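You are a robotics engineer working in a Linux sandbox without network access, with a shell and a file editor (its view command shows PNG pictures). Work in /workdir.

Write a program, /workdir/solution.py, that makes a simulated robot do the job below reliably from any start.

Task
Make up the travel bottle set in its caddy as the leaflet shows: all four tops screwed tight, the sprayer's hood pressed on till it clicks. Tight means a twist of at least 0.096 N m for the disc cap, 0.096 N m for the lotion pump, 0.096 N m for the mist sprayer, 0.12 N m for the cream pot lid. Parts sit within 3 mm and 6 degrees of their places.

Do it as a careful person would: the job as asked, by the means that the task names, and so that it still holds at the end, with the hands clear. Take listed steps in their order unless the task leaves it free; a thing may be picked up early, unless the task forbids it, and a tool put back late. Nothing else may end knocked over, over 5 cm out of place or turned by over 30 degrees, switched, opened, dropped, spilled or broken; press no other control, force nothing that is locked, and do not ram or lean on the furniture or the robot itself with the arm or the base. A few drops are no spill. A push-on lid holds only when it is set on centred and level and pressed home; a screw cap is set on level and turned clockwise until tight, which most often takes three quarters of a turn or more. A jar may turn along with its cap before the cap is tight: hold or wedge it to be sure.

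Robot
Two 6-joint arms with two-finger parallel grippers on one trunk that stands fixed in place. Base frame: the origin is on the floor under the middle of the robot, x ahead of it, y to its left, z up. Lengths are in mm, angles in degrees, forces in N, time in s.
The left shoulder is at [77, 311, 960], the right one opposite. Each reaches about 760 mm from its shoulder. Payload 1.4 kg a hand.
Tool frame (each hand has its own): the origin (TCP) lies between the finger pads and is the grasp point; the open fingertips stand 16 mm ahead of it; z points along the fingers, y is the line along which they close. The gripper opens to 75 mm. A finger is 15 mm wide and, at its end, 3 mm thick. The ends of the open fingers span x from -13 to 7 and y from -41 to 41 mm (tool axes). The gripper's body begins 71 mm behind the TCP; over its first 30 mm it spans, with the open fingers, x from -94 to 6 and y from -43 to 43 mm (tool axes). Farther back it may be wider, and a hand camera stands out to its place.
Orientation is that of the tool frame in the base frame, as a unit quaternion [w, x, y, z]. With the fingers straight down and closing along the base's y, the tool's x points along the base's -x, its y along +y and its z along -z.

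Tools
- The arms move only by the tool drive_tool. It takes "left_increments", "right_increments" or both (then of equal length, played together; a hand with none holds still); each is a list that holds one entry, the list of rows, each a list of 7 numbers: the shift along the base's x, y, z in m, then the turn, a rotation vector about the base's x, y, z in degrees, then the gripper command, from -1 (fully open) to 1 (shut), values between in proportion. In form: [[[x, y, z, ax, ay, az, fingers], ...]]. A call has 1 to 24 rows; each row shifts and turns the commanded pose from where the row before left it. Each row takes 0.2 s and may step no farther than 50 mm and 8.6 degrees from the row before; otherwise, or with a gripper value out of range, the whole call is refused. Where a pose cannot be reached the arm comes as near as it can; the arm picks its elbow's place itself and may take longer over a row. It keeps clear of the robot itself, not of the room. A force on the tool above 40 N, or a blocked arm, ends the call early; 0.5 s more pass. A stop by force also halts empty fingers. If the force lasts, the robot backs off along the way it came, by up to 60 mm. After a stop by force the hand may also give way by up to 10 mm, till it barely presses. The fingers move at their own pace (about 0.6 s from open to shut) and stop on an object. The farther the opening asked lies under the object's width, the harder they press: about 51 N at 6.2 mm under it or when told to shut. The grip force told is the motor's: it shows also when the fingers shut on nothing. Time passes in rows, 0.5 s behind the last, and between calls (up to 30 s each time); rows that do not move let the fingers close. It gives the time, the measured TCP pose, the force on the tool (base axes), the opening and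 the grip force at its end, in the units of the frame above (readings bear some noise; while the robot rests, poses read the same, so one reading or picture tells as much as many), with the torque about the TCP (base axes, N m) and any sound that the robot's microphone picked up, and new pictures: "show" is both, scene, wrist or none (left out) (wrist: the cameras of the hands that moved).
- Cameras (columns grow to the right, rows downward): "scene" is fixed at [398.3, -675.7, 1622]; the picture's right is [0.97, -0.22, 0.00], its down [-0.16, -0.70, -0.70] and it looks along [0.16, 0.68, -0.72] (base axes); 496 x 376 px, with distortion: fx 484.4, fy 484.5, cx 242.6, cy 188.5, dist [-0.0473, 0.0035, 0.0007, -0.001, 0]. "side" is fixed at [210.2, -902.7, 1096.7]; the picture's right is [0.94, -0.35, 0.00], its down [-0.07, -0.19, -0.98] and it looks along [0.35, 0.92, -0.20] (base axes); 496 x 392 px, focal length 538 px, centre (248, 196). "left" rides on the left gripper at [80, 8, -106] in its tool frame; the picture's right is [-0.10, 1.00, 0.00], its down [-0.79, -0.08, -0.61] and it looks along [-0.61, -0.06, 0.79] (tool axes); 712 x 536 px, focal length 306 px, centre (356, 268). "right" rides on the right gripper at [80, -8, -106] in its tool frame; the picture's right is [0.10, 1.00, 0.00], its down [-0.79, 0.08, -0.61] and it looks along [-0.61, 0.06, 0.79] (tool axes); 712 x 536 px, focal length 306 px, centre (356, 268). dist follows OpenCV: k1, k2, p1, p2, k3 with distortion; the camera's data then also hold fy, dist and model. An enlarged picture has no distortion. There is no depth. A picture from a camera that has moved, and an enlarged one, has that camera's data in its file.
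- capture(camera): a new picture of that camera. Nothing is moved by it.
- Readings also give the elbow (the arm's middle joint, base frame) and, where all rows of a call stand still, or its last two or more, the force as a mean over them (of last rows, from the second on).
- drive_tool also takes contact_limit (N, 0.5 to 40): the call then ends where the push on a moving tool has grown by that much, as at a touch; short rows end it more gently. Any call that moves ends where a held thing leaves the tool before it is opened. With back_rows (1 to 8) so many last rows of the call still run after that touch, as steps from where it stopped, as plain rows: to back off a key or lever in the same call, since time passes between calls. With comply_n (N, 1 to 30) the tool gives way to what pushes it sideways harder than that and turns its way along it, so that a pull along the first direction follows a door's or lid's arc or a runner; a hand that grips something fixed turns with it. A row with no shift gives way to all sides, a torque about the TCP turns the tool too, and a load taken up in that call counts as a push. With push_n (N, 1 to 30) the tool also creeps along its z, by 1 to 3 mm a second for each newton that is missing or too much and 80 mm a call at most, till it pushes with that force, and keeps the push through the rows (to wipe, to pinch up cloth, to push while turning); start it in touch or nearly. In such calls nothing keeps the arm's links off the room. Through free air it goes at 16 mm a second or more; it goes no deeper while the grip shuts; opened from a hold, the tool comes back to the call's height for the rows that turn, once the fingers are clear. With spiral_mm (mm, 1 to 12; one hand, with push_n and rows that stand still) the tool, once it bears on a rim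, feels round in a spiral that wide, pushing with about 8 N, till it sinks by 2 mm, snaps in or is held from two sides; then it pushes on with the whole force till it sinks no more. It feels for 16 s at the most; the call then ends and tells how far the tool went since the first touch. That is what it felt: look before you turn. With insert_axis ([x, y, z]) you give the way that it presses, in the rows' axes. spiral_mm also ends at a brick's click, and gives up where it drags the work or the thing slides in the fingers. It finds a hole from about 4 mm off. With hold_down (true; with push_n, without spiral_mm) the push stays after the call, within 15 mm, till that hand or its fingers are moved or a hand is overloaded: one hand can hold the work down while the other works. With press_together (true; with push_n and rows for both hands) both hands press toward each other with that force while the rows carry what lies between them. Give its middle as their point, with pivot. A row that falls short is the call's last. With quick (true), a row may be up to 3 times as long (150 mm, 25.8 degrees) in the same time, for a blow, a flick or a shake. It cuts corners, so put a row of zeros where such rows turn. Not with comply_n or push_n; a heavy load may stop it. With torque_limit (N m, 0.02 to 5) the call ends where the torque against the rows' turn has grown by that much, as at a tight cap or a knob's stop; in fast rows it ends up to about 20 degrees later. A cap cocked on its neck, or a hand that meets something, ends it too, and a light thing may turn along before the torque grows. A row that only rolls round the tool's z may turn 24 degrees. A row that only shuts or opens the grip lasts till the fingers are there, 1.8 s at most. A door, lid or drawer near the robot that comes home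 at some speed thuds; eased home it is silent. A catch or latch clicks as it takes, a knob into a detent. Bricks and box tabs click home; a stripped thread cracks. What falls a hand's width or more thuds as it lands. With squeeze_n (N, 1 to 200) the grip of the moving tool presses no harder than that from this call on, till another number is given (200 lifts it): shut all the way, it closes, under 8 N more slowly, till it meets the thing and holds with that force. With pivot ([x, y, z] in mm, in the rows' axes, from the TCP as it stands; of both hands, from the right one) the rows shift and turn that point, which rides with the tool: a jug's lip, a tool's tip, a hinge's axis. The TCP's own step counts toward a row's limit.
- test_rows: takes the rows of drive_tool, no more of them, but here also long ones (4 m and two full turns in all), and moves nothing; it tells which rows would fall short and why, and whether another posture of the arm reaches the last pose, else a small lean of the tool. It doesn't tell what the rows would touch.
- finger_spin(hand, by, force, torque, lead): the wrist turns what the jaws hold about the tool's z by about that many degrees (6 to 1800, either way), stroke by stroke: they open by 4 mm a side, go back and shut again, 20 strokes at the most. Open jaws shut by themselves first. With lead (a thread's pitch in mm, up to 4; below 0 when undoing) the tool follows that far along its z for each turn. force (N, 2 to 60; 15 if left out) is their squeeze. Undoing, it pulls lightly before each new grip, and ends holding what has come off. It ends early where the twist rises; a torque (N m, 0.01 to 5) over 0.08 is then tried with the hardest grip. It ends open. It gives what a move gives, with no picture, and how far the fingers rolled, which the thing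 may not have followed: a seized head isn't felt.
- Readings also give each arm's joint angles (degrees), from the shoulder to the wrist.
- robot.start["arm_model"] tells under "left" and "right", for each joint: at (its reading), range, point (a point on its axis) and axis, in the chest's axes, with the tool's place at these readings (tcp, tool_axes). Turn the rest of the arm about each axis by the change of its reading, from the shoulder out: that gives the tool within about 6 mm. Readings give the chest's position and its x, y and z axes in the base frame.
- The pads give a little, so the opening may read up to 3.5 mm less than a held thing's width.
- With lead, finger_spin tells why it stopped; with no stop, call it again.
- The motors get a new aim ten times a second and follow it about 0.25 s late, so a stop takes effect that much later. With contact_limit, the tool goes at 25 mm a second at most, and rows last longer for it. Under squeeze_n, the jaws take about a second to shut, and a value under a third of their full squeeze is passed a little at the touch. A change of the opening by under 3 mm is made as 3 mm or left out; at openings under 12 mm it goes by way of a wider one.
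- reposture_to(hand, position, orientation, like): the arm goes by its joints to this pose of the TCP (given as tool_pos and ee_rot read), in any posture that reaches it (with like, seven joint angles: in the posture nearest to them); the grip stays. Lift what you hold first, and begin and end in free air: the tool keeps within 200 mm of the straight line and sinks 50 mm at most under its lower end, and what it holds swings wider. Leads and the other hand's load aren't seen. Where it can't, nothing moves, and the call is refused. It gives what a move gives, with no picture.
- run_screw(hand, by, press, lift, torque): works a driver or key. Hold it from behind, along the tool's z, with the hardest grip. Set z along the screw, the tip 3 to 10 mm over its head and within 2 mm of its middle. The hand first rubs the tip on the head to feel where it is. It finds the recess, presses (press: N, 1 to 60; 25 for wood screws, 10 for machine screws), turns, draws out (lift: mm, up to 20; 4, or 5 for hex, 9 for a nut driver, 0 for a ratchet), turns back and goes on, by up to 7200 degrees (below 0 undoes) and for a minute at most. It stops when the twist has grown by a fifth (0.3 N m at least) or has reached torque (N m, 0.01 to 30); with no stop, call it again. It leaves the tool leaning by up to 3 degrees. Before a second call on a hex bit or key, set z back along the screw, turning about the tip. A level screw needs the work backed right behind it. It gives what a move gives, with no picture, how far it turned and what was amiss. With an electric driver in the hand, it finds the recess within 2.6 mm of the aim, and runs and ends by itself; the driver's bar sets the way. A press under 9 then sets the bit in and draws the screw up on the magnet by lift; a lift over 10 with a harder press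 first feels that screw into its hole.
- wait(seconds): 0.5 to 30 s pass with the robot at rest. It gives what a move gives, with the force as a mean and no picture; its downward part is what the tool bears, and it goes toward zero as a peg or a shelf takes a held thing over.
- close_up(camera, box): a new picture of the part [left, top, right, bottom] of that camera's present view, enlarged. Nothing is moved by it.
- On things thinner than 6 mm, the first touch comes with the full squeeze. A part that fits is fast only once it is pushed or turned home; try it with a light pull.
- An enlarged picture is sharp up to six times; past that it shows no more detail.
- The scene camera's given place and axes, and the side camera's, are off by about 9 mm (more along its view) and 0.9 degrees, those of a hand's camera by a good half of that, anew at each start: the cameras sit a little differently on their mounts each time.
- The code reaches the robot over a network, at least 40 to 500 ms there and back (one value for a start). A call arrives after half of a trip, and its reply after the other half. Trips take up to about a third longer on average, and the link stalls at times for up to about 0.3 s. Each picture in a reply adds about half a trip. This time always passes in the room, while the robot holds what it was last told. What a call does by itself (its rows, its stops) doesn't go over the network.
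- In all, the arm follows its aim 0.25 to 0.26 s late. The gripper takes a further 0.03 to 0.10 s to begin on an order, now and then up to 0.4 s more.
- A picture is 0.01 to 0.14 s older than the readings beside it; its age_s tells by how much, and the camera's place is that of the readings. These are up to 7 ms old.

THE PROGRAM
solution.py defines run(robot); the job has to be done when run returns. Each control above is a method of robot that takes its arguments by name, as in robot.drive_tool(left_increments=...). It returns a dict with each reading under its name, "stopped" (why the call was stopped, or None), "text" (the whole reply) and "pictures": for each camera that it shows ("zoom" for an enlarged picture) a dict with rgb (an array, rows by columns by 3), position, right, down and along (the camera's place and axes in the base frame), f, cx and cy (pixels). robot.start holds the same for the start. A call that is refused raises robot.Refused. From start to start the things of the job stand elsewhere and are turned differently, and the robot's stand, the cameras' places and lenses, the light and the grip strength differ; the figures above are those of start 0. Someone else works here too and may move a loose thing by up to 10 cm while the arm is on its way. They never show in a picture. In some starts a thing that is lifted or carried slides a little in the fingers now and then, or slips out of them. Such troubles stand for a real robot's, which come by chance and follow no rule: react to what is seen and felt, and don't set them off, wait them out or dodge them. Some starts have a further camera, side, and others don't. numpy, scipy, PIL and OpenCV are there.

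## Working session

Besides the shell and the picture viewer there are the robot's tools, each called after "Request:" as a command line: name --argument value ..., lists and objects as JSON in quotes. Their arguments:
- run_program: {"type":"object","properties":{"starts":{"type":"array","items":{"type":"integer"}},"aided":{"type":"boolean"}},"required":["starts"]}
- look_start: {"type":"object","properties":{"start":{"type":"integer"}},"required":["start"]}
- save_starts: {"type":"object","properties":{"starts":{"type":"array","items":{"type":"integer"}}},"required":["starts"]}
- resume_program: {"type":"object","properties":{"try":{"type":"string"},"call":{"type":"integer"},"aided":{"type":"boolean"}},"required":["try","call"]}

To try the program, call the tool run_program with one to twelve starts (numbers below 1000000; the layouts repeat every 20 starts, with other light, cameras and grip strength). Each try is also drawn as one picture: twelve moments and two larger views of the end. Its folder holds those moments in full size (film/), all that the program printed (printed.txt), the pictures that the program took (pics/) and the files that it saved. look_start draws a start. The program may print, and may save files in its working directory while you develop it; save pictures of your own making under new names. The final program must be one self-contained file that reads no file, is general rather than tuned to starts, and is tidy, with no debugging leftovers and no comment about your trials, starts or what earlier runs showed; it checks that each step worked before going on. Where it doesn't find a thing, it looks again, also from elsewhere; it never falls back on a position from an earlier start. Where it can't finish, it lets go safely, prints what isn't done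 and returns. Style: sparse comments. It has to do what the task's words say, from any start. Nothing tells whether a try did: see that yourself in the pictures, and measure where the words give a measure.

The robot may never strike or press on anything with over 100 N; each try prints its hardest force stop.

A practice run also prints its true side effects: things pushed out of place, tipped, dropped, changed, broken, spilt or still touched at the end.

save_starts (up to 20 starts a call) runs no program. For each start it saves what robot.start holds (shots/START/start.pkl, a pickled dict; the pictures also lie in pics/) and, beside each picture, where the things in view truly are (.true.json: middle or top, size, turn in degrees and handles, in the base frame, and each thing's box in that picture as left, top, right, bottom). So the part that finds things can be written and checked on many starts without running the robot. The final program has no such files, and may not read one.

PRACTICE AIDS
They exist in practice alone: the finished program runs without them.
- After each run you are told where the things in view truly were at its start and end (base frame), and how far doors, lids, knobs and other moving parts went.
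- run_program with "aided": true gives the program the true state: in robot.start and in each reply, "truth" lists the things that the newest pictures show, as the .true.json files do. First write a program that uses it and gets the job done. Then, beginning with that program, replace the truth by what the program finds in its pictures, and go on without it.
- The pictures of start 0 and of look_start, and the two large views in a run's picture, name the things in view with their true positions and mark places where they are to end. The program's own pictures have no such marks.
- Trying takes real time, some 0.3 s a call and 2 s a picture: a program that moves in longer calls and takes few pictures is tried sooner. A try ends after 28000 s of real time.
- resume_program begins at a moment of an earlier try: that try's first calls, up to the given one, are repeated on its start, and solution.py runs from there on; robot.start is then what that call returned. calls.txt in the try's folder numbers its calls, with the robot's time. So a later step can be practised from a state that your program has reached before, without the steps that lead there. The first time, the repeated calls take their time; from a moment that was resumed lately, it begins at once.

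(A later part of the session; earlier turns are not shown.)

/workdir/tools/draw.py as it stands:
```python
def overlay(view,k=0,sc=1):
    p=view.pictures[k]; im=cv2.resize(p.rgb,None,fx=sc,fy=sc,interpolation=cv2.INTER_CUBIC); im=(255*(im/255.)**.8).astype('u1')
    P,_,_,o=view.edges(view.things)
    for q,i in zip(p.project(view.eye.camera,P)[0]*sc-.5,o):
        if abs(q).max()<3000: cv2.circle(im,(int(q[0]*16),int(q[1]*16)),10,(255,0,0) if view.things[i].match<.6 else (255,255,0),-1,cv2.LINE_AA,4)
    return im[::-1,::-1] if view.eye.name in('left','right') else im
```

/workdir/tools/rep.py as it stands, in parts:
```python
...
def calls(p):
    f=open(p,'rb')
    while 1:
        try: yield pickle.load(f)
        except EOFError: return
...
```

```bash
cd /workdir && cat src/g_handle.py src/h_job.py
```

```text
# ---------------------------------------------------------------- taking, carrying and setting down

class Grip(NamedTuple):
    height: float  # of the pads' corner, over the thing's origin
    past: float  # how far that corner reaches past the thing's axis
    width: float
    opening: float
    squeeze: float


GRIPS = {'green': Grip(42, 8, 34, 58, 30), 'orange': Grip(42, 8, 34, 58, 30), 'blue': Grip(42, 8, 34, 58, 30),
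         'pot': Grip(24, 8, 42, 62, 30), 'disc': Grip(3.5, 2, 25.5, 48, 20), 'lid': Grip(3.5, 2, 42, 60, 20),
         'pump': Grip(3.5, 0, 26, 50, 20), 'sprayer': Grip(3.5, 2, 26, 48, 20), 'hood': Grip(9, 2, 26, 48, 8)}
TILTS = (50, 56, 44, 62, 38, 70, 30, 76, 20)
HEADINGS = np.arange(-112, 113, 4)


def downward(force):
    return np.array([0, 0, -force, 0, 0, 0.0])


class Spot(NamedTuple):
    """A place on a base. A thing has to come straight down to it by its depth, at a multiple of its step in yaw."""
    base: Thing
    offset: tuple
    depth: float
    step: float = 4

    def pose(self, yaw, height=0.0):
        return self.base.T @ upright(self.offset + height * UP, yaw)


class Handler(Mover):

    def watch(self, arm, *things):
        """Looks, and makes sure that the things are where they are taken to be."""
        view = self.look(arm, *things)
        for thing in things:
            shown, share = view.share(thing)
            say('      share', thing.name, '%.2f %.2f match %.2f' % (shown, share, thing.match))
            if thing.support > 70 and thing.match < (0.5 if share > 0.35 else 0.62):
                raise Trouble(f'the {thing.name} is not where it was')
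        return view

    def hold_pose(self, thing, heading, tilt):
        grip = GRIPS[thing.name]
        if thing.period == 90:
            heading += wrap(yaw_of(thing.T) - heading, 90)
        return grip_pose(thing.place, heading, tilt, grip.height, grip.past)

    def closes_freely(self, thing, T):
        """Whether the fingers miss the pump's nozzle as they close."""
        if thing.name != 'pump':
            return True
        fingers = np.vstack([solid.skin(2)[0] for solid in hand_solids(26)[:4:2]])
        return thing.shape.solids[-1].distance(apply(inv(thing.T) @ T, fingers)).min() > 2

    def pick(self, arm, thing, tilt):
        """The best heading from which to take the thing at this tilt: (ease, heading)."""
        headings = wrap(yaw_of(thing.T), 90) + np.array([-90, 0, 90]) if thing.period == 90 else HEADINGS[::2]
        rise = (TUBE + 8 if thing.parent is self.block else 15) * UP
        best, opening = (-1.0, 0), GRIPS[thing.name].opening
        poses = [self.hold_pose(thing, heading, tilt) for heading in headings]
        rated = [(self.ease(arm, [T, shifted(T, rise)], opening), heading, T) for heading, T in zip(headings, poses)]
        for ease, heading, T in sorted(rated, key=lambda r: abs(r[1]) / 100 - r[0]):
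            if ease > best[0] + 1 and self.closes_freely(thing, T):
                best = max(best, (min(ease, self.access(arm, T, opening)[0]), heading), key=first)
        return best

    def landing(self, arm, thing, local, spot):
        """The best yaw for the thing, held like this, at the spot: (ease, yaw). Later swings go clockwise."""
        opening, best, was = GRIPS[thing.name].opening, (-1.0, 0), (thing.local, thing.parent)
        thing.parent = None
        for yaw in np.arange(0, 360, spot.step):
            thing.local, T = spot.pose(yaw), spot.pose(yaw) @ inv(local)
            if abs(heading_of(T)) < 115:
                ease = self.ease(arm, [T, shifted(T, (spot.depth + 12) * UP)], opening)
                bonus = 0.01 * heading_of(T) if spot.base in self.things[3:] else -0.01 * abs(heading_of(T))
                if ease >= 0 and min(ease, 5) + bonus > best[0]:
                    ease = min(ease, self.access(arm, T, opening)[0])
                    if ease >= 0:
                        best = max(best, (max(0, min(ease, 5) + bonus), yaw), key=first)
        thing.local, thing.parent = was
        return best

    def plan(self, thing, spot):
        """The arm, heading and tilt with which the thing can be taken to the spot, or None."""
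        best = (-9, None)
        for tilt, arm in product(TILTS, self.arms):
            cost = abs(tilt - TILTS[0]) / 8
            ease, heading = self.pick(arm, thing, tilt) if 4 - cost > best[0] else (-1, 0)
            if ease >= 0:
                ease = min(ease, self.landing(arm, thing, inv(self.hold_pose(thing, heading, tilt)) @ thing.T, spot)[0])
            if ease >= 0:
                best = max(best, (min(ease, 4) - cost, (arm, heading, tilt)), key=first)
        return best[1]

    def free_spots(self, thing):
        """Spots on the front of the board with nothing near, the most open first."""
        others = np.vstack([apply(inv(self.board.T) @ t.T, t.shape.spots) for t in self.things[1:]
                            if t.known and thing not in t.line()])
        places = grid(range(-110, 1, 25), range(-200, 201, 25), (0,))
        room = np.array([np.linalg.norm(others[:, :2] - place[:2], axis=1).min() for place in places])
        merit = np.minimum(room, 75) - 0.1 * np.linalg.norm(places - (-70, 25, 0), axis=1)
        return [Spot(self.board, places[k], 0, 15) for k in np.argsort(-merit) if room[k] > 45][:14]

    def relay(self, thing, spot):
        """A free spot from which the thing can be taken to the spot, and the plan for getting it there."""
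        for stop in self.free_spots(thing):
            was = thing.local, thing.parent
            thing.local, thing.parent = stop.pose(0), None
            onward = self.plan(thing, spot)
            thing.local, thing.parent = was
            plan = onward and self.plan(thing, stop)
            if plan:
                return stop, plan
        raise Trouble(f'no way to bring the {thing.name} to its place')

    def approach(self, arm, thing, heading, tilt):
        """Brings the open fingers round the thing."""
        opening = GRIPS[thing.name].opening
        self.make_way(arm)
        arm.fingers(opening)
        self.travel(arm, self.access(arm, self.hold_pose(thing, heading, tilt), opening)[1])
        self.watch(arm, thing)
        arm.glide(between(arm.T, self.hold_pose(thing, heading, tilt), 10, 3))
        self.watch(arm, thing)
        arm.settle(self.hold_pose(thing, heading, tilt))

    def close_on(self, arm, thing, squeeze):
        arm.fingers(0, squeeze)
        if not -5 < arm.opening - GRIPS[thing.name].width < 3:
            raise Trouble(f'the fingers did not close on the {thing.name}')

    def take(self, thing, arm, heading, tilt):
        rise = TUBE + 8 if thing.parent is self.block else 15
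        self.approach(arm, thing, heading, tilt)
        self.close_on(arm, thing, GRIPS[thing.name].squeeze)
        self.look(arm)
        thing.put(thing.T, arm, GRIPPED)
        arm.held = thing
        arm.glide(between(arm.T, shifted(arm.T, rise * UP), 8))

    def check_hold(self, arm, *things):
        """Looks at the things and at what the hand holds. Gives whether that has slid in the fingers."""
        thing = arm.held
        view = self.watch(arm, *things).freeze()
        if thing.match > 0.85:
            return False
        before, match = thing.local, thing.match
        view.eye.T, thing.slack = arm.camera, SLIPPED
        view.snap(thing)
        T = thing.T
        thing.put(T, None, LOOSE)
        view.fit(view.eye.T)
        thing.put(arm.camera @ inv(view.eye.T) @ thing.T, arm, GRIPPED)
        d = gap(thing.local @ pose(thing.shape.middle), before @ pose(thing.shape.middle))
        say('      hold', thing.name, 'match %.2f -> %.2f' % (match, thing.match), d, view.share(thing))
        if thing.match < match + 0.12 or max(norm(d[:3]) / 3.5, abs(d[4]) / 3) < 1:
            thing.local = before
            return False
        return True

    def sink(self, arm, goal, force, lowest=-9):
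        """Lowers the hand through goal(height) till it bears the force, and eases off. Gives the height reached."""
        def height():
            return arm.T[2, 3] - goal(0)[2, 3]
        aim, push = height(), 0
        while push < force and height() > lowest:
            before = height()
            if push or before - aim > 4:
                aim, push = before, max(push + 1.5, 3)
            else:
                aim -= 4
            if arm.follow([goal(aim)], [downward(push)]):
                raise Trouble(f'the {arm.name} arm was stopped on its way down')
            say('      sink %.1f aim %.1f' % (height(), aim), gap(arm.T, goal(height())), push)
            if push and before - height() > 2.5:
                aim, push = height(), 0
        arm.follow([arm.T])
        return height()

    def deliver(self, arm, spot):
        """Lowers the held thing onto the spot. Gives False where it cannot get there as it is held."""
        thing = arm.held
        bases = [t for t in spot.base.line()[::-1] if t is not self.board]

        def goal(height):
            return spot.pose(yaw, height) @ inv(thing.local)
        for _ in range(4):
            ease, yaw = self.landing(arm, thing, thing.local, spot)
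            if ease < 0:
                return False
            self.travel(arm, goal(spot.depth + 12))
            if self.check_hold(arm, *bases):
                continue
            arm.settle(goal(spot.depth + 5))
            if self.check_hold(arm, *bases):
                continue
            arm.settle(goal(spot.depth + 3))
            height = 0
            if spot.depth > 40:
                height = self.sink(arm, goal, 1, spot.depth - 10)
            if 0 < height < spot.depth - 10:
                arm.glide(between(arm.T, goal(14), 6))
                self.check_hold(arm, *bases)
                arm.settle(goal(9))
            if spot.depth <= 40 or height < spot.depth - 10:
                height = self.sink(arm, goal, 4)
            say('   landed', thing.name, '%.1f' % height)
            if height < 3.5:
                return True
            arm.glide(between(arm.T, shifted(arm.T, (spot.depth + 10 - height) * UP), 8))
        raise Trouble(f'the {thing.name} does not go down into its place')

    def let_go(self, arm, thing):
        arm.follow([arm.T])
        arm.fingers(GRIPS[thing.name].opening)
        arm.held = None

    def withdraw(self, arm):
        arm.glide(between(arm.T, self.access(arm, arm.T, arm.opening)[1], 10))

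    def set_down(self, arm, spots):
        """Stands the held thing on the first of the spots that it can be brought to."""
        thing = arm.held
        if not any(self.deliver(arm, spot) for spot in spots):
            raise Trouble(f'no place to set the {thing.name} down')
        self.let_go(arm, thing)
        thing.put(upright((*thing.place[:2], self.board.place[2]), yaw_of(thing.T)), None, STANDING)
        self.withdraw(arm)
        self.watch(arm, thing)

    def bring(self, thing, spot):
        """Takes the thing and lowers it onto the spot. Gives the arm, which still holds it."""
        for _ in range(5):
            stop, plan = spot, self.plan(thing, spot)
            if not plan:
                stop, plan = self.relay(thing, spot)
            arm = plan[0]
            say('PLAN', thing.name, arm.name, plan[1:], stop.base.name, stop.offset)
            self.take(thing, *plan)
            self.check_hold(arm)
            if stop is spot and self.deliver(arm, spot):
                return arm
            self.set_down(arm, [stop] * (stop is not spot) + self.free_spots(thing))
        raise Trouble(f'the {thing.name} could not be brought to its place')


# ---------------------------------------------------------------- the job

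class Thread(NamedTuple):
    flask: str
    start: float  # the top's height on the flask when it is set on
    end: float  # and when it is tight
    depth: float
    tilt: float
    twist: float  # N m to be felt beyond the running torque


THREADS = {'disc': Thread('green', 82.8, 76.8, 6, 50, 0.21), 'pump': Thread('orange', 82.8, 76.8, 6 + TUBE, 60, 0.21),
           'sprayer': Thread('blue', 82.8, 76.8, 6 + TUBE, 50, 0.21), 'lid': Thread('pot', 45, 41, 6, 50, 0.22)}
PITCH = 3.0
HOOD_START, HOOD_END = 20.0, 16.6


class Job(Handler):

    def seat(self, name):
        """Puts a bottle or the pot into its pocket."""
        thing, (y, _, top) = self.named[name], POCKETS[name]
        arm = self.bring(thing, Spot(self.caddy, (0, y, CADDY_FLOOR), top - CADDY_FLOOR, 90))
        self.let_go(arm, thing)
        thing.seat(self.caddy, upright((0, y, CADDY_FLOOR)), SEATED)
        self.withdraw(arm)
        self.watch(arm, self.caddy, thing)

    def swing(self, top):
        """The arm, the tilt and the run of headings that give the longest stroke on the top."""
        best = (0, None)
        for tilt, arm in product(TILTS[:6], self.arms):
            run = []
            for heading in HEADINGS:
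                clear = self.ease(arm, [self.hold_pose(top, heading, tilt)], GRIPS[top.name].opening) > 2
                run = run + [heading] if clear else []
                best = max(best, (4 * len(run) - 2 * abs(tilt - THREADS[top.name].tilt), (arm, tilt, run)), key=first)
        if best[0] < 8:
            raise Trouble(f'no room to turn the {top.name}')
        return best[1]

    def stroke(self, arm, top, torques, free):
        """Turns the held top clockwise as far as the hand has room. Gives the angle, and whether it is tight."""
        thread, start, axis = THREADS[top.name], arm.T, top.parent.place
        turned, twists = 0, [0, 0]

        def goal(angle):
            return shifted(turn_about(axis, -angle * UP) @ start, -PITCH * angle / 360 * UP)
        while np.mean(twists[-2:]) < thread.twist:
            step = 2.5 if max(twists[-2:]) > 0.07 else 20 if turned + 20 < free else 10
            angles = list(takewhile(lambda angle: self.ease(arm, [goal(angle)], GRIPS[top.name].opening) >= 0,
                                    turned + np.arange(2.5, step + 1, 2.5)))
            if not angles:
                break
            turned, path = angles[-1], [goal(angle) for angle in angles[::-2][::-1]]
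            if arm.follow(path, [downward(2)] * len(path)):
                raise Trouble(f'the {arm.name} arm was stopped while turning the {top.name}')
            twists.append(arm.torque[2] - np.median(torques))
            torques.append(arm.torque[2])
        say('   stroke', top.name, turned, np.array(twists[2:]), 'base %.2f' % np.median(torques), arm.opening, arm.squeeze)
        return turned, np.mean(twists[-2:]) >= thread.twist

    def screw(self, name):
        """Sets a top on its flask and screws it tight."""
        top, thread = self.named[name], THREADS[name]
        flask = self.named[thread.flask]
        arm = self.bring(top, Spot(flask, (0, 0, thread.start), thread.depth))
        save_state(self, name + '_on')
        top.seat(flask, upright((0, 0, thread.start), yaw_of(inv(flask.T) @ top.T)), THREADED)
        arm.held, total, torques, run = None, 0, [0.05] * 3, None
        while total < 1100:
            turned, tight = self.stroke(arm, top, torques, 660 * (name != 'lid') - total)
            total += turned
            self.let_go(arm, top)
            top.seat(flask, nudged(top.local, (0, 0, -PITCH * turned / 360, 0, 0, -turned)), THREADED)
            if tight:
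                break
            if run is None:
                self.withdraw(arm)
                self.watch(arm, self.caddy, flask, top)
                top.rest = upright((0, 0, top.local[2, 3]), yaw_of(top.local))
                arm, tilt, run = self.swing(top)
                say('SWING', arm.name, tilt, run[0], run[-1])
            heading = next((h for h in run[:0:-1] if self.closes_freely(top, self.hold_pose(top, h, tilt))), None)
            if heading is None:
                raise Trouble(f'no grip on the {name}')
            if norm(arm.T[:3, 3] - top.place) > 45:
                self.approach(arm, top, heading, tilt)
            else:
                arm.glide([self.hold_pose(top, h, tilt) for h in np.arange(heading, heading_of(arm.T), -7)[::-1]])
                self.watch(arm, self.caddy, top)
                arm.settle(self.hold_pose(top, heading, tilt))
            top.rest = upright((0, 0, top.local[2, 3]), yaw_of(top.local))
            say('   total', total, 'height %.1f' % top.local[2, 3], 'yaw %.0f' % yaw_of(top.local), 'caddy', self.caddy.place, yaw_of(self.caddy.T))
            self.close_on(arm, top, 40)
        self.withdraw(arm)
        self.watch(arm, self.caddy, flask, top)
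        top.rest = upright((0, 0, top.local[2, 3]), yaw_of(top.local))
        say('TIGHT', name, tight, total, 'height %.1f' % top.local[2, 3], 'caddy', self.caddy.place, yaw_of(self.caddy.T))

    def cover(self, name):
        """Sets the hood on the sprayer and presses it home."""
        hood, sprayer = self.named[name], self.named['sprayer']
        arm = self.bring(hood, Spot(sprayer, (0, 0, HOOD_START), 36 - HOOD_START))
        self.let_go(arm, hood)
        hood.seat(sprayer, upright((0, 0, HOOD_START)), (0.5, 0.5, 3, 1, 1, 1))
        self.withdraw(arm)
        self.watch(arm, self.caddy, hood)
        say('HOOD', hood.local[:3, 3], lean_of(hood.T))
        save_state(self, 'hood_on')
        self.press(hood)

    def press(self, hood):
        """Presses on the middle of the hood with the shut fingertips till it clicks."""
        def goal(height, heading, tilt):
            return grip_pose(hood.place, heading, tilt, 25.5 + height, 0)
        ease, arm, *stance = max(((self.ease(arm, [goal(height, heading, tilt) for height in (3, 20)], 0) - tilt / 3
                                   - abs(heading_of(goal(0, heading, tilt)) - np.degrees(np.arctan2(*(hood.place - arm.shoulder)[1::-1]))) / 10, arm, heading, tilt)
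                                  for arm, heading, tilt in product(self.arms, HEADINGS[::2], (44, 47, 50, 56, 62))
                                  if self.ease(arm, [goal(3, heading, tilt)], 0) > 1), key=first)
        say('PRESS', arm.name, stance)
        self.make_way(arm)
        arm.fingers(0, 20)
        self.travel(arm, goal(14, *stance))
        self.watch(arm, self.caddy, hood)
        arm.settle(goal(4, *stance))
        arm.clicked = False
        self.sink(arm, lambda height: goal(height, *stance), 3)
        touch = goal(arm.T[2, 3] - goal(0, *stance)[2, 3], *stance)
        for force in range(4, 29, 2):
            stopped = arm.follow([touch], [downward(force)])
            say('   press', force, gap(arm.T, touch), arm.force, stopped, arm.reply['text'][arm.reply['text'].find('chest axes'):][60:])
            if arm.clicked or stopped or norm(gap(arm.T, touch)[:2]) > 6:
                break
        arm.follow([arm.T] * 3, [downward(force * k) for k in (0.6, 0.3, 0)])
        arm.glide(between(arm.T, goal(20, *stance), 8))
        self.withdraw(arm)
        self.watch(arm, self.caddy, hood)
        say('HOOD', arm.clicked, hood.local[:3, 3], lean_of(hood.T))

    def attempt(self, step, name):
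        for _ in range(3):
            try:
                return step(name)
            except Trouble as trouble:
                say('TROUBLE', name, trouble)
                if any(arm.held and arm.opening > 15 for arm in self.arms) or self.named[name].rest is not None:
                    raise
                for arm in self.arms:
                    if arm.held:
                        say('DROPPED', arm.held.name)
                        arm.held.lose()
                        arm.held = None
                    if arm.T[2, 3] < self.board.place[2] + 150:
                        arm.fingers(max(arm.opening, GRIPS[name].opening))
                        self.withdraw(arm)
                self.survey()
        raise Trouble(f'the {name} is not in place')
```

```bash
cd /workdir && cat tools/dev.py tools/x8.py tools/x9.py tools/sm.sh tools/rep.py tools/bench.py tools/passive.py; ls runs; ls runs/019*
```

```text
# ================================================================ dev hooks
import pickle, time, os, traceback, sys
np.set_printoptions(precision=2, suppress=True, linewidth=220)
exec(open('/workdir/tools/draw.py').read())
LOG = open('log.txt', 'w')
def say(*a): print(*a, file=LOG, flush=True)
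class Spy:
    def __init__(s, robot):
        s.r, s.start, s.Refused, s.n, s.t = robot, robot.start, robot.Refused, 0, 0; s.truth = None
        s.f = open('calls.pkl', 'wb'); s.keep('start', {}, robot.start)
    def keep(s, name, k, r):
        r = dict(r); r['pictures'] = {c: {a: b for a, b in p.items() if a != 'rgb'} for c, p in (r.get('pictures') or {}).items()}
        pickle.dump((name, k, r), s.f); s.f.flush()
    def __getattr__(s, name):
        def call(**k):
            r = getattr(s.r, name)(**k); s.n += 1; s.keep(name, k, r); s.t = r.get('time', s.t); s.truth = r.get('truth')
            extra = {a: b for a, b in r.items() if a not in s.start and a not in ('truth','stops so far','taken') and 'mean force' not in a and 'joints allow' not in a and b}
            if r.get('stopped') or (extra and name not in('capture','close_up')): say('  #%d' % s.n, name, 'stopped:', r.get('stopped'), extra)
            return r
        return call
TRUE=dict(green='green refill bottle',orange='orange refill bottle',blue='blue refill bottle',pot='pink cream pot',disc='disc cap',pump='lotion pump',sprayer='mist sprayer',hood='sprayer hood',lid='cream pot lid',caddy='bottle caddy')
_look = Scene.look
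def look(self, eye, *things, **k):
    T0, before = eye.T, {t: t.T for t in self.things if t.known}; t0 = time.time()
    v = _look(self, eye, *things, **k); n = self.robot.n
    say('#%d t=%.0f look %s innov' % (n, self.robot.t, eye.name), gap(eye.T, T0), ' '.join('%s:%.2f/%d%s' % (t.name, t.match, t.support, gap(t.T, before[t]).round(1) if t in things or t.parent is eye else '') for t in v.things if t.support and (t in things or t.match < .6 or t.parent is eye or t is self.board)), '%.1fs' % (time.time() - t0))
    tr=getattr(self.robot,'truth',None) or []; tr=tr['things'] if isinstance(tr,dict) else tr
    for t in v.things:
        for d in tr:
            if d['name']==TRUE.get(t.name) and (t in things or t.parent is eye):
                B=pose((575,25,748))@inv(self.board.T)@t.T; mid=t.shape.middle*(t.name not in('pump','sprayer'))+(t.name in('pump','sprayer'))*np.array([0,0,-12.])
                say('      %s est-true'%t.name,(apply(B,mid)-d['centre']).round(1),'lean %.1f/%s'%(lean_of(B),d.get('tilt')),'yaw %.0f/%s'%(yaw_of(B),d.get('yaw')),d.get('foot_top_z'))
    os.makedirs('ov', exist_ok=True)
    cv2.imwrite('ov/%03d.jpg' % n, np.hstack([overlay(v, i) for i in range(len(v.pictures))])[:, :, ::-1], [1, 85])
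    return v
Scene.look = look
def save_state(S, tag):
    pickle.dump(dict(n=S.robot.n, things={t.name: (t.local, t.parent and t.parent.name, t.slack) for t in S.things},
        arms={a.name: {k: (v if k != 'held' else v and v.name) for k, v in vars(a).items() if k not in ('robot', 'reply')} for a in S.arms}, over=vars(S.overhead),
        extra={k: v for k, v in vars(S).items() if k in ('home', 'done')}), open('state_%s.pkl' % tag, 'wb'))
    say('STATE', tag, 'call', S.robot.n)
def load_state(S, path):
    d = pickle.load(open(path, 'rb')); nodes = {**S.named, 'left': S.left, 'right': S.right, None: None}
    for k, (l, p, sl) in d['things'].items(): S.named[k].local, S.named[k].parent, S.named[k].slack = l, nodes[p], sl
    for a in S.arms: vars(a).update(d['arms'][a.name]); a.held = nodes[a.held]
    vars(S.overhead).update(d['over']); vars(S).update(d['extra'])
def guarded(f):
    def run(robot):
        try: f(Spy(robot))
        except Exception: say(traceback.format_exc()); print(traceback.format_exc()[-300:])
    return run
def st(a,tag=''): say('   ',tag,'#%d'%a.robot.n,a.T[:3,3].round(1),'F',a.force,'M',a.torque,'push',a.push()[[1,2,5]],'open',a.opening,a.squeeze)
def resume(robot,cls,run,tag,base=None):
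    g={}; src=open('/workdir/tools/rep.py').read(); exec('import glob,pickle,os,cv2\n'+src[src.index('def calls'):],g)
    S=cls(g['Replay']('/workdir/runs/'+(base or run))); load_state(S,'/workdir/runs/%s/state_%s.pkl'%(run,tag)); S.robot=robot
    for a in S.arms: a.robot=robot
    robot.n=pickle.load(open('/workdir/runs/%s/state_%s.pkl'%(run,tag),'rb'))['n']; robot.start={**robot.start,**S.left.__dict__.get('reply',{})}
    return S
@guarded
def run(robot):
    S=Job(robot); S.calibrate(); S.survey()
    for n in ('green','orange','blue','pot'): S.attempt(S.seat,n)
    save_state(S,'seated')
    for n in ('sprayer',): S.attempt(S.screw,n); save_state(S,n)
    S.attempt(S.cover,'hood'); save_state(S,'hood')
    S.attempt(S.screw,'lid')
    for a in S.arms: S.park(a)
@guarded
def run(robot):
    S=resume(robot,Job,'016_start7','hood_on'); arm=S.left; hood=S.named['hood']
    def goal(height,heading=-22,tilt=42): return grip_pose(hood.place,heading,tilt,25.5+height,0)
    d0=arm.drive; arm.drive=lambda c,**k: d0(c+[c[-1]]*2,**k)
    arm.fingers(0,20)
    def show(tag,r): say(tag,gap(arm.T,touch),arm.force,r['time'],r.get('heard'),r['stopped'] and r['stopped'][:50],[ t['centre'] for t in (r.get('truth') or []) if 'hood' in t['name']])
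    for mode,lean in (('ff',0),('ff',.2),('push',0),('push',.15)):
        S.travel(arm,goal(14)); S.look(arm,S.caddy,hood); arm.settle(goal(4))
        touch=goal(-1); out=unit((hood.place-arm.shoulder)*(1,1,0)); W=np.r_[lean*out-UP,0,0,0]
        arm.follow([touch],[3*W]); arm.follow([touch],[6*W]); show('== %s %s'%(mode,lean),arm.reply)
        _,axes,points=posture(arm.shoulder,arm.reading); R0=arm.reading; q=levers(R0[:3,3],axes,points)@W/STIFFNESS
        if mode=='ff':
            for F in np.arange(8,22,.75):
                stopped=arm.follow([touch],[F*W]); show('ff %.1f'%F,arm.reply)
                if stopped: break
                d=gap(arm.command,arm.reading); say('      off %.0f %.1f'%(norm(d[:3]),norm(d[3:])),posture(arm.shoulder,arm.command)[0]-posture(arm.shoulder,arm.reading)[0])
        else:
            def off(f): return bent(R0,axes,points,q*f)
            last=6
            for F in (9,12,15,18):
                d=gap(off(F),off(last)); ax=unit(d[:3]); last=F
                r=robot.drive_tool(left_increments=[[[0,0,0,*map(float,d[3:]/8),1]]*8+[[0,0,0,0,0,0,1]]*12],push_n=float(F*(-W[:3]@-ax)),insert_axis=list(map(float,ax)))
                arm.note(r); show('push%d'%F,r)
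                if r['stopped']: break
            if not r['stopped']: break
            arm.command,arm.lead=arm.reading,np.zeros(6)
        arm.follow([shifted(arm.T,8*UP)])
    S.look(arm,S.caddy,hood)
#!/bin/bash
# summary of a run: sm.sh NNN [extra regex]
for d in /workdir/runs/$1_start*; do echo "== $d $(tail -1 $d/calls.txt 2>/dev/null)"; grep -E "TROUBLE|DROPPED|TIGHT|HOOD|stopped: [a-z]|Trouble:|Error|SLID${2:+|$2}" $d/log.txt | sed 's/np.float64//g; s/np.int64//g' | cut -c1-${W:-190}; done
"""offline helpers: from rep import *"""
import glob,pickle,os,sys,time
for _f in sorted(glob.glob('/workdir/src/[a-h]_*.py')): exec(compile(open(_f).read(),_f,'exec'))
exec(open('/workdir/tools/draw.py').read())
np.set_printoptions(precision=2, suppress=True, linewidth=220)
def calls(p):
    f=open(p,'rb')
    while 1:
        try: yield pickle.load(f)
        except EOFError: return
class Replay:
    Refused=RuntimeError
    def __init__(s,run):
        s.run=run; s.C=list(calls(run+'/calls.pkl')); s.n=0; s.t=0; s.files={}; seen={}
        for i,(name,k,r) in enumerate(s.C):
            for c in r['pictures']:
                fs=sorted(glob.glob('%s/pics/*_%s*.png'%(run,c)),key=lambda f:int(os.path.basename(f).split('_')[0])); s.files[i,c]=fs[seen.get(c,0)] if seen.get(c,0)<len(fs) else None; seen[c]=seen.get(c,0)+1
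        s.start=s.get(0)
    def get(s,i):
        r=dict(s.C[i][2]); r['pictures']={c:dict(p,rgb=cv2.imread(s.files[i,c])[:,:,::-1].copy()) for c,p in r['pictures'].items()}; return r
    def __getattr__(s,name):
        def call(**k):
            s.n+=1; assert s.C[s.n][0]==name,(s.n,name,s.C[s.n][0]); return s.get(s.n)
        return call
import sys; sys.path.insert(0,'/workdir/tools')
from passive import *
S=Scene(Replay('/workdir/runs/016_start7'))
F=sum([pickle.load(open(f,'rb')) for f in sorted(glob.glob('/workdir/frames/*.pkl'))],[])
def setup(f,slack=(.3,.3,.02,.02,.02,.5)):
    for t in S.things:
        t.lose()
        if t.name in f['things']: t.put(f['things'][t.name],None,FIXED if t is S.board else slack)
    e=Eye(f['arm'],f['cam'],.6,.12); e.white=f['white']; e.masks=[(f['T'],s) for s in hand_solids(round(f['opening']))]
    return e
def pic(f): return Picture(dict(f['data'],rgb=cv2.imread(f['file'])[:,:,::-1].copy()))
def near(f,k,d=200): return k in f['things'] and f['match'][k][1]>50 and norm(f['things'][k][:3,3]-f['cam'][:3,3])<d and norm(f['things'][k][:2,3]-f['T'][:2,3])<70
def test(tag):
    rng=np.random.default_rng(0)
    for k in('lid','hood','disc','sprayer','pump','pot','blue'):
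        fs=[f for f in F if near(f,k)]; fs=fs[::1+len(fs)//14]; o=[]
        for f in fs:
            P=pic(f); back=unit((f['things'][k][:3,3]-f['cam'][:3,3])*(1,1,0)); side=np.cross(UP,back); row=[]
            for d in (2.5*back+side,-2.5*back-side,25*back+12*side):
                e=setup(f); t=S.named[k]; t.put(shifted(t.T,d),None,STANDING); v=View(e,[P],S.things); v.fit(e.T)
                rel=f['cam']@inv(e.T)@t.T; row+=[(rel[:3,3]-f['things'][k][:3,3])@back,t.match]
            o.append(row)
        o=np.array(o); print(tag,'%8s n%d'%(k,len(o)),'depth mean %.2f sd %.2f max %.1f'%(o[:,[0,2]].mean(),o[:,[0,2]].std(),abs(o[:,[0,2]]).max()),'match',np.percentile(o[:,[1,3]],[0,20,50]),'wrong',np.percentile(o[:,5],[50,80,100]),flush=True)
if __name__=='__main__': test('')
"""Passive replay: feeds a run's readings and pictures to the current vision; things that move are put by truth."""
import sys; sys.path.insert(0,'/workdir/tools')
from rep import *
say=lambda *a:0
TRUE=dict(green='green refill bottle',orange='orange refill bottle',blue='blue refill bottle',pot='pink cream pot',disc='disc cap',pump='lotion pump',sprayer='mist sprayer',hood='sprayer hood',lid='cream pot lid',caddy='bottle caddy')
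def truth(r):
    tr=r.get('truth') or []; tr=tr['things'] if isinstance(tr,dict) else tr
    return {k:d for k,v in TRUE.items() for d in tr if d['name']==v}
def true_pose(S,t,d):
    yaw=d['yaw']+90; c=np.array(d['centre'],float); z=d['foot_top_z'][0]+(59.4 if t.name in('pump','sprayer') else 0)
    if t.name=='pump': c[:2]+=rot(UP*yaw)[:2,0]*3.7
    return S.board.T@inv(pose((575,25,748)))@upright((c[0],c[1],z),yaw)
def rd(r,a):
    w,x,y,z=r[a+'_ee_rot']; return pose(r[a+'_tool_pos'],Rotation.from_quat([x,y,z,w]).as_matrix())
def frames(run,S):
    """yields (n, arm, truth) at each steady capture, with the replay positioned before it"""
    R=S.robot; M={}
    for n in range(1,11):
        name,k,r=R.C[n]
        if name=='drive_tool': last=r
        elif k['camera']!='scene': M[k['camera']]=inv(rd(last,k['camera']))@Picture(R.get(n)['pictures'][k['camera']]).given
    while R.n+1<len(R.C):
        name,k,r=R.C[R.n+1]
        if name=='drive_tool':
            R.n+=1
            for a in S.arms:
                if a.name+'_increments' in k: a.note(r)
        else:
            a=getattr(S,k['camera']); n=R.n+1; p=r['pictures'][a.name]; U,_,V=np.linalg.svd(np.c_[p['right'],p['down'],p['along']])
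            d=gap(pose(p['position'],U@V)@inv(M[a.name]),a.reading)
            if norm(d[:3])<1 and norm(d[3:])<.25: yield n,a,truth(r)
            R.n=n
def start(run):
    R=Replay('/workdir/runs/'+run); S=Job(R)
    S.picture=lambda eye: Picture(R.capture()['pictures'][eye.name])
    for a in S.arms:
        a.glide=lambda path,a=a: a.note(R.drive_tool()); a.fingers=lambda *x,a=a: a.note(R.drive_tool())
    S.calibrate(); return S
002_start0
003_start1
004_start0
005_start1
006_start0
006_start1
006_start15
006_start16
006_start2
006_start5
006_start8
006_start9
007_start2
008_start0
008_start1
009_start0
009_start1
009_start2
010_start0
010_start1
010_start2
010_start3
011_start2
011_start3
011_start4
012_start2
013_start2
014_start2
015_start2
015_start4
016_start0
016_start1
016_start3
016_start5
016_start6
016_start7
017_start7
018_start7
019_start7
calls.pkl
calls.txt
film
film.png
log.txt
ov
pics
printed.txt
solution.py
```

View /workdir/start0/pics/000_scene.png

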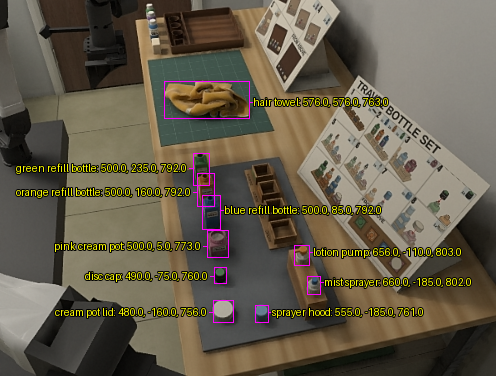

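```bash
cd /workdir && cat runs/019_start7/log.txt | cut -c1-200 | tail -60; python - <<'E'
import sys; sys.path.insert(0,'tools')
from rep import *
C=list(calls('runs/019_start7/calls.pkl'))
for n,k,r in C:
    if 'push_n' in k: print(k['push_n'],k['insert_axis'],r['text'][:200],'...',r['text'][r['text'].find('chest axes'):][60:], r['time'])
print('----018')
C=list(calls('runs/018_start7/calls.pkl'))
for n,k,r in C:
    if 'push_n' in k: print(k['push_n'],k['insert_axis'],r['left_tool_pos'],r['left_contact_force'],r['text'][r['text'].find('chest axes'):][60:], r['time'],r['stopped'])
E
```

```text
#389 t=615 look left innov [ 0.21 -0.08  0.13  0.01  0.01  0.03] board:1.00/32 caddy:0.90/153[ 0.1  0.2 -0.   0.   0.  -0. ] hood:0.99/103[-0.2  0.2 -0.1 -0.8 -0.9 -0.7] 0.9s
      caddy est-true [ 0.1  0.1 -0.1] lean 0.1/0 yaw -1/-91.0 [748.0, 782.0]
      hood est-true [-0.6  0.3 -0.2] lean 1.2/0 yaw 20/-167.0 [849.0, 875.0]
== ff 0 [-0.91  0.79 -1.18  0.06  0.42 -0.18] [ 0.9 -0.5  6.3] 621.4 None None [[656.0, 79.0, 862.0]]
ff 8.0 [-1.93  1.32 -1.96  0.23  0.65 -0.17] [0.2 0.2 6.7] 622.8 None None [[655.0, 79.0, 862.0]]
      off 62 10.3 [-0.16  2.94  2.    5.32 -0.01 -0.13]
ff 8.8 [-1.72  1.28 -2.27  0.21  0.55 -0.16] [0.9 1.2 7.9] 624.2 None None [[655.0, 79.0, 862.0]]
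      off 69 11.4 [-0.17  3.36  1.9   6.18 -0.04 -0.13]
ff 9.5 [-2.13  1.32 -2.84  0.24  0.91 -0.08] [-5.2  1.5  7.1] 625.6 None None [[655.0, 79.0, 862.0]]
      off 74 12.1 [-0.21  3.26  2.91  5.95 -0.02 -0.02]
ff 10.2 [-1.77  1.19 -2.67  0.18  0.66 -0.06] [0.9 0.  9.5] 627.0 None None [[655.0, 78.0, 862.0]]
      off 81 13.5 [-0.15  3.86  2.58  7.08 -0.1  -0.01]
ff 11.0 [-1.97  0.88 -3.07  0.41  0.88  0.01] [ 0.4  0.  10.8] 628.4 None None [[655.0, 78.0, 861.0]]
      off 87 14.3 [-0.06  3.7   3.77  6.84 -0.35  0.  ]
ff 11.8 [-2.68  0.84 -3.65  0.4   0.98 -0.15] [ 0.5 -0.2 10.3] 629.8 None None [[655.0, 78.0, 861.0]]
      off 93 15.3 [-0.07  4.19  3.57  7.53 -0.35 -0.09]
ff 12.5 [-2.26  0.75 -3.76  0.33  0.89 -0.06] [ 2.3 -0.9 12.3] 631.2 None None [[656.0, 78.0, 861.0]]
      off 99 16.5 [-0.05  4.52  3.7   8.27 -0.25 -0.01]
  #401 drive_tool stopped: stopped in row 3 (left hand): the arm was blocked (hand on something outside); the commanded pose is now the measured one {'stopped in row 3 (left hand)': 'the arm was block
ff 13.2 [ 3.76 -1.31  3.09 -0.32 -0.96 -0.01] [ 0.5 -0.4  0.4] 633.2 None stopped in row 3 (left hand): the arm was blocked  [[654.0, 78.0, 862.0]]
#404 t=636 look left innov [-0.08  0.06 -0.04  0.01  0.09  0.03] board:0.97/34 caddy:0.92/249[ 0.  -0.2 -0.   0.  -0.   0. ] hood:0.97/96[-0.  -0.7  0.  -0.2 -0.9  0.4] 0.9s
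      caddy est-true [-0.9 -0.2 -0.1] lean 0.1/0 yaw -1/-91.0 [748.0, 782.0]
      hood est-true [-1.8  0.6 -0.2] lean 2.0/0 yaw 21/-167.0 [849.0, 875.0]
== ff 0.2 [-0.68  0.24 -1.06  0.19  0.36 -0.08] [-2.8  0.2  5.4] 647.9 None None [[656.0, 77.0, 862.0]]
ff 8.0 [-1.42 -0.18 -2.13  0.01  0.65 -0.07] [-3.9  1.   6. ] 649.3 None None [[656.0, 77.0, 862.0]]
      off 46 6.3 [ 0.17  2.38  2.13  1.81 -0.01 -0.05]
ff 8.8 [-1.41  0.39 -2.15  0.15  0.52  0.02] [-2.7  0.4  6.9] 650.7 None None [[656.0, 78.0, 862.0]]
      off 52 7.3 [ 0.25  2.93  1.84  2.5  -0.26  0.05]
ff 9.5 [-1.35  0.02 -2.54  0.09  0.64  0.02] [-3.2  0.9  7.9] 652.1 None None [[656.0, 77.0, 862.0]]
      off 57 8.1 [ 0.25  3.    2.46  2.6  -0.16  0.19]
ff 10.2 [-1.23  0.04 -2.55  0.07  0.54  0.01] [-0.1 -0.1  9.4] 653.5 None None [[656.0, 77.0, 862.0]]
      off 63 9.0 [ 0.2   3.46  2.32  3.26 -0.19  0.2 ]
ff 11.0 [-1.21 -0.   -2.84  0.09  0.64 -0.02] [-1.7  1.1  9.7] 655.0 None None [[656.0, 77.0, 862.0]]
      off 69 9.8 [ 0.19  3.58  2.87  3.36 -0.17  0.18]
ff 11.8 [-1.08 -0.12 -3.11  0.15  0.88 -0.05] [-2.8  0.8 10.3] 656.4 None None [[657.0, 77.0, 862.0]]
      off 74 10.4 [ 0.15  3.35  4.18  2.91 -0.12  0.17]
ff 12.5 [-1.32 -0.15 -3.51  0.03  0.79 -0.08] [ 0.3  0.2 11.4] 657.8 None None [[657.0, 77.0, 861.0]]
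      off 79 11.4 [ 0.16  4.03  3.52  3.9  -0.04  0.18]
ff 13.2 [-1.41 -0.47 -3.91 -0.08  0.77 -0.14] [-2.5  1.2 12.5] 659.2 None None [[657.0, 77.0, 861.0]]
      off 85 12.4 [0.12 4.45 3.39 4.54 0.06 0.2 ]
ff 14.0 [-1.05 -0.34 -4.33  0.02  0.65 -0.12] [-3.   0.8 11.6] 660.6 None None [[657.0, 77.0, 861.0]]
      off 90 13.3 [ 0.19  4.79  3.41  5.14 -0.11  0.12]
  #422 drive_tool stopped: stopped in row 3 (left hand): the arm was blocked (hand on something outside); the commanded pose is now the measured one {'stopped in row 3 (left hand)': 'the arm was block
ff 14.8 [ 7.1  -3.6   2.58 -0.9  -1.67 -0.13] [-0.6  0.   0.5] 662.5 None stopped in row 3 (left hand): the arm was blocked  [[655.0, 78.0, 862.0]]
#425 t=665 look left innov [ 0.05  0.13 -0.39  0.04  0.04  0.01] board:1.00/30 caddy:0.93/179[ 0.4 -0.5  0.   0.   0.   0. ] hood:0.99/103[ 0.6 -0.8  0.1 -0.3 -0.3  0. ] 0.9s
      caddy est-true [-0.5 -0.7 -0.1] lean 0.1/0 yaw -1/-91.0 [748.0, 782.0]
      hood est-true [-1.2 -0.1 -0.1] lean 2.4/0 yaw 21/-170.0 [849.0, 875.0]
== push 0 [-2.57 -0.04 -2.07  0.1   0.8   0.04] [-2.2 -0.1  6. ] 675.8 None None [[656.0, 77.0, 862.0]]
push9 [-1.29 -0.39 -2.17  0.66  2.39  0.05] [ 0.1 -0.1  9.6] 680.6 None None [[657.0, 77.0, 862.0]]
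  #434 drive_tool stopped: None {'left hand out of reach, approached as far as the arm can': 'row 7 (row 7: the arm is stretched; short by 0.0 mm and 0.0 degrees)'}
push12 [-2.24  0.32 -2.78  1.2   3.72 -0.05] [-1.7 -0.1  9.6] 682.8 None None [[656.0, 78.0, 862.0]]
  #435 drive_tool stopped: None {'left hand out of reach, approached as far as the arm can': "row 2 (row 2: the arm can't take that pose from this posture; short by 0.0 mm and 0.0 degrees)"}
push15 [-2.44  0.42 -3.17  1.22  3.83 -0.06] [-2.9  0.7 11.2] 684.0 None None [[656.0, 78.0, 861.0]]
  #436 drive_tool stopped: None {'left hand out of reach, approached as far as the arm can': "row 8 (row 8: the arm can't take that pose from this posture; short by 0.0 mm and 0.0 degrees)"}
push18 [-4.89  1.02 -3.81  1.32  4.43  0.01] [ 0.5 -0.3 11.8] 686.7 None None [[655.0, 78.0, 861.0]]
#437 t=687 look left innov [ 0.05 -0.04 -0.42  0.02 -0.01  0.  ] board:0.18/34 caddy:0.37/306[ 0.3  1.   0.   0.  -0.  -0.1] block:0.44/186 green:0.21/87 orange:0.42/178 pot:0.37/264 hood:0.99/94[-1.5
      caddy est-true [-0.2  0.3 -0.1] lean 0.1/0 yaw -1/-91.0 [748.0, 782.0]
      hood est-true [-3.   1.2 -4.6] lean 3.0/4 yaw 21/-170.0 [847.0, 875.0]
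7.356877122712963 [-0.5395261837070231, 0.2017880034719242, -0.8174307914125515] time: 680.6
left_tool_pos: [649.9, 76.3, 889.5]
left_ee_rot: [0.336, 0.171, 0.925, -0.051]
left_contact_force: [0.1, -0.1, 9.6]
left_mean force: [0.75, -0.41, 9.11]
left_ft_torque: [0.01, 0.01, 0.0]
l ... 0.0, 1.0]]
stops so far: 2 680.6
9.397221780995508 [-0.5823446918910484, 0.2182342939138921, -0.783101815082959] time: 682.8
left_tool_pos: [648.6, 77.1, 888.6]
left_ee_rot: [0.324, 0.173, 0.929, -0.049]
left_contact_force: [-1.7, -0.1, 9.6]
left_ft_torque: [-0.03, -0.04, -0.01]
left_opening: 0.0
left_finger_for ... 0.0, 1.0]]
stops so far: 2 682.8
11.190903234089378 [-0.6234107720830434, 0.23399393996600532, -0.7460602156059585] time: 684.0
left_tool_pos: [648.4, 77.2, 888.2]
left_ee_rot: [0.323, 0.173, 0.929, -0.049]
left_contact_force: [-2.9, 0.7, 11.2]
left_ft_torque: [-0.03, -0.07, -0.08]
left_opening: 0.0
left_finger_for ... 0.0, 1.0]]
stops so far: 2 684.0
12.714991199242139 [-0.6625780005838133, 0.24900968163362452, -0.7063883999578966] time: 686.7
left_tool_pos: [645.7, 77.2, 887.5]
left_ee_rot: [0.318, 0.173, 0.931, -0.049]
left_contact_force: [0.5, -0.3, 11.8]
left_ft_torque: [0.01, -0.04, 0.02]
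left_opening: 0.0
left_finger_force ... 0.0, 1.0]]
stops so far: 2 686.7
----018
7 [-0.5343246129335872, 0.20312339739208143, -0.820510873447312] [649.8, 74.6, 889.2] [1.3, 1.1, 8.0] 0.0, 1.0]] 636.2 None
9 [-0.5668673018074876, 0.2155743057682263, -0.7951032516812179] [649.7, 74.9, 888.4] [0.2, -0.3, 9.9] 0.0, 1.0]] 639.4 None
11 [-0.6000843435148852, 0.22828135981915673, -0.766672290765374] [649.4, 74.6, 886.4] [0.8, -1.1, 12.1] 0.0, 1.0]] 642.6 None
13 [-0.6321562953554183, 0.2405482354783937, -0.7365561517296181] [658.3, 71.8, 895.0] [-0.3, 0.6, -0.1] 0]]
heard: snap
stops so far: 1
stopped in row 12 (left hand): the arm was blocked (hand on something outside); the commanded pose is now the measured one 646.3 stopped in row 12 (left hand): the arm was blocked (hand on something outside); the commanded pose is now the measured one
1 [-0.6321562953554183, 0.2405482354783937, -0.7365561517296181] [651.7, 73.9, 891.1] [3.0, -1.2, 2.2] 0]]
stops so far: 1 650.5 None
1 [-0.6321562953554183, 0.2405482354783937, -0.7365561517296181] [651.5, 74.3, 890.7] [1.1, -1.1, 3.7] 0]]
stops so far: 1 653.7 None
```

```bash
cd /workdir && cat runs/018_start7/log.txt | cut -c1-220 | tail -30; tail -32 runs/018_start7/solution.py; cat runs/019_start7/printed.txt | tail -20
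```

```text
#389 t=615 look left innov [ 0.41  0.01  0.31  0.04 -0.01  0.03] board:0.97/29 caddy:0.92/148[ 0.2 -0.  -0.   0.   0.  -0. ] hood:0.99/102[-0.1  0.1 -0.1 -0.7 -0.9 -0.6] 1.0s
      caddy est-true [ 0.2 -0.1 -0.1] lean 0.1/0 yaw -1/-91.0 [748.0, 782.0]
      hood est-true [-0.5  0.1 -0.2] lean 1.1/0 yaw 20/-167.0 [849.0, 875.0]
      sink 1.1 aim 0.4 [ 0.21 -0.44  0.   -0.15 -0.06 -0.06] 0
      sink 0.5 aim -3.6 [ 2.42 -1.02  0.   -0.32 -0.65 -0.02] 0
      sink -0.6 aim 0.5 [ 0.24 -0.2   0.   -0.04  0.03 -0.05] 3
ff [-0.08 -0.59 -2.88 -0.07  0.14 -0.12] [ 1.1 -0.6  7.2] [ 0.    0.01 -0.02] 633.0 None | 0, 1.0]]
push7 [ 0.02 -0.89 -3.5   0.35  1.04 -0.14] [1.3 1.1 8. ] [-0.01 -0.03 -0.01] 636.2 None | 0, 1.0]]
     [-0.53  0.2  -0.82] [('sprayer hood', [654.0, 79.0, 862.0])]
push9 [-0.17 -1.01 -4.24  0.43  1.65 -0.06] [ 0.2 -0.3  9.9] [-0.04  0.02 -0.01] 639.4 None | 0, 1.0]]
     [-0.57  0.22 -0.8 ] [('sprayer hood', [654.0, 79.0, 862.0])]
push11 [-0.26 -0.91 -6.2   0.66  2.11 -0.07] [ 0.8 -1.1 12.1] [-0.02 -0.04 -0.01] 642.6 None | 0, 1.0]]
     [-0.6   0.23 -0.77] [('sprayer hood', [654.0, 79.0, 861.0])]
  #405 drive_tool stopped: stopped in row 12 (left hand): the arm was blocked (hand on something outside); the commanded pose is now the measured one {'heard': 'snap', 'stopped in row 12 (left hand)': 'the arm was blocke
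push13 [ 8.21 -4.35  2.13 -0.57 -0.86 -0.08] [-0.3  0.6 -0.1] [-0.05 -0.04  0.01] 646.3 stopped in row 12 (left hand): the arm was blocked (hand on something outside); the commanded pose is now the measured one | ]; hear
     [-0.63  0.24 -0.74] [('sprayer hood', [654.0, 79.0, 861.0])]
rel [ 1.66 -1.65 -1.79 -0.46 -0.72  0.02] [ 3.  -1.2  2.2] [-0.02  0.03  0.01] 650.5 None | ]; stops so far: 1
rel [ 1.26 -1.61 -2.22 -0.63 -1.1  -0.08] [ 1.1 -1.1  3.7] [ 0.   -0.02  0.  ] 653.7 None | ]; stops so far: 1
#410 t=654 look left innov [ 0.25 -0.12  0.58  0.02  0.02 -0.01] board:0.97/29 caddy:0.91/187[-0.4  0.6 -0.   0.  -0.   0.1] hood:0.94/94[-1.1  1.4 -1.2  0.3  0.   0.6] 1.1s
      caddy est-true [-0.2  0.4 -0.1] lean 0.1/0 yaw -0/-91.0 [748.0, 782.0]
      hood est-true [-0.6  0.4 -0.4] lean 0.9/0 yaw 21/-167.0 [848.0, 874.0]
    return run
def st(a,tag=''): say('   ',tag,'#%d'%a.robot.n,a.T[:3,3].round(1),'F',a.force,'M',a.torque,'push',a.push()[[1,2,5]],'open',a.opening,a.squeeze)
def resume(robot,cls,run,tag,base=None):
    g={}; src=open('/workdir/tools/rep.py').read(); exec('import glob,pickle,os,cv2\n'+src[src.index('def calls'):],g)
    S=cls(g['Replay']('/workdir/runs/'+(base or run))); load_state(S,'/workdir/runs/%s/state_%s.pkl'%(run,tag)); S.robot=robot
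    for a in S.arms: a.robot=robot
    robot.n=pickle.load(open('/workdir/runs/%s/state_%s.pkl'%(run,tag),'rb'))['n']; robot.start={**robot.start,**S.left.__dict__.get('reply',{})}
    return S
@guarded
def run(robot):
    S=resume(robot,Job,'016_start7','hood_on'); arm=S.left; hood=S.named['hood']
    def goal(height,heading=-24,tilt=42): return grip_pose(hood.place,heading,tilt,25.5+height,0)
    d0=arm.drive; arm.drive=lambda c,**k: d0(c+[c[-1]]*2,**k)
    arm.fingers(0,20); S.travel(arm,goal(14)); S.look(arm,S.caddy,hood); arm.settle(goal(4))
    S.sink(arm,goal,3); touch=goal(arm.T[2,3]-goal(0)[2,3])
    arm.follow([touch],[downward(3)]); arm.follow([touch],[downward(6)])
    def show(tag,r): say(tag,gap(arm.T,touch),arm.force,arm.torque,r['time'],r['stopped'],'|',r['text'][r['text'].find('chest axes'):][62:].replace('\n','; '))
    show('ff',arm.reply)
    _,axes,points=posture(arm.shoulder,arm.reading); R0=arm.reading
    def off(f): return bent(R0,axes,points,levers(R0[:3,3],axes,points)@downward(f)/STIFFNESS)
    last=5.2
    for F in (7,9,11,13,15,17,19,21,23):
        d=gap(off(F/.85),off(last/.85)); ax=unit(d[:3]); last=F
        try: r=robot.drive_tool(left_increments=[[[0,0,0,*map(float,d[3:]/6),1]]*6+[[0,0,0,0,0,0,1]]*6],push_n=F,insert_axis=list(map(float,ax)))
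        except robot.Refused as e: say('refused',e); break
        arm.note(r); show('push%d'%F,r); say('    ',ax,[ (t['name'],t['centre']) for t in (r.get('truth') or []) if 'hood' in t['name']])
        if F in (13,17): robot.capture(camera='left')
        if r['stopped'] or 'click' in r['text'] or norm(gap(arm.T,touch)[:3])>1.2*F+8: break
    robot.capture(camera='left')
    r=robot.drive_tool(left_increments=[[[0,0,0,0,0,0,1]]*12],push_n=1,insert_axis=list(map(float,ax))); arm.note(r); show('rel',r)
    r=robot.drive_tool(left_increments=[[[0,0,0,0,0,0,1]]*12],push_n=1,insert_axis=list(map(float,ax))); arm.note(r); show('rel',r)
    S.look(arm,S.caddy,hood)
```

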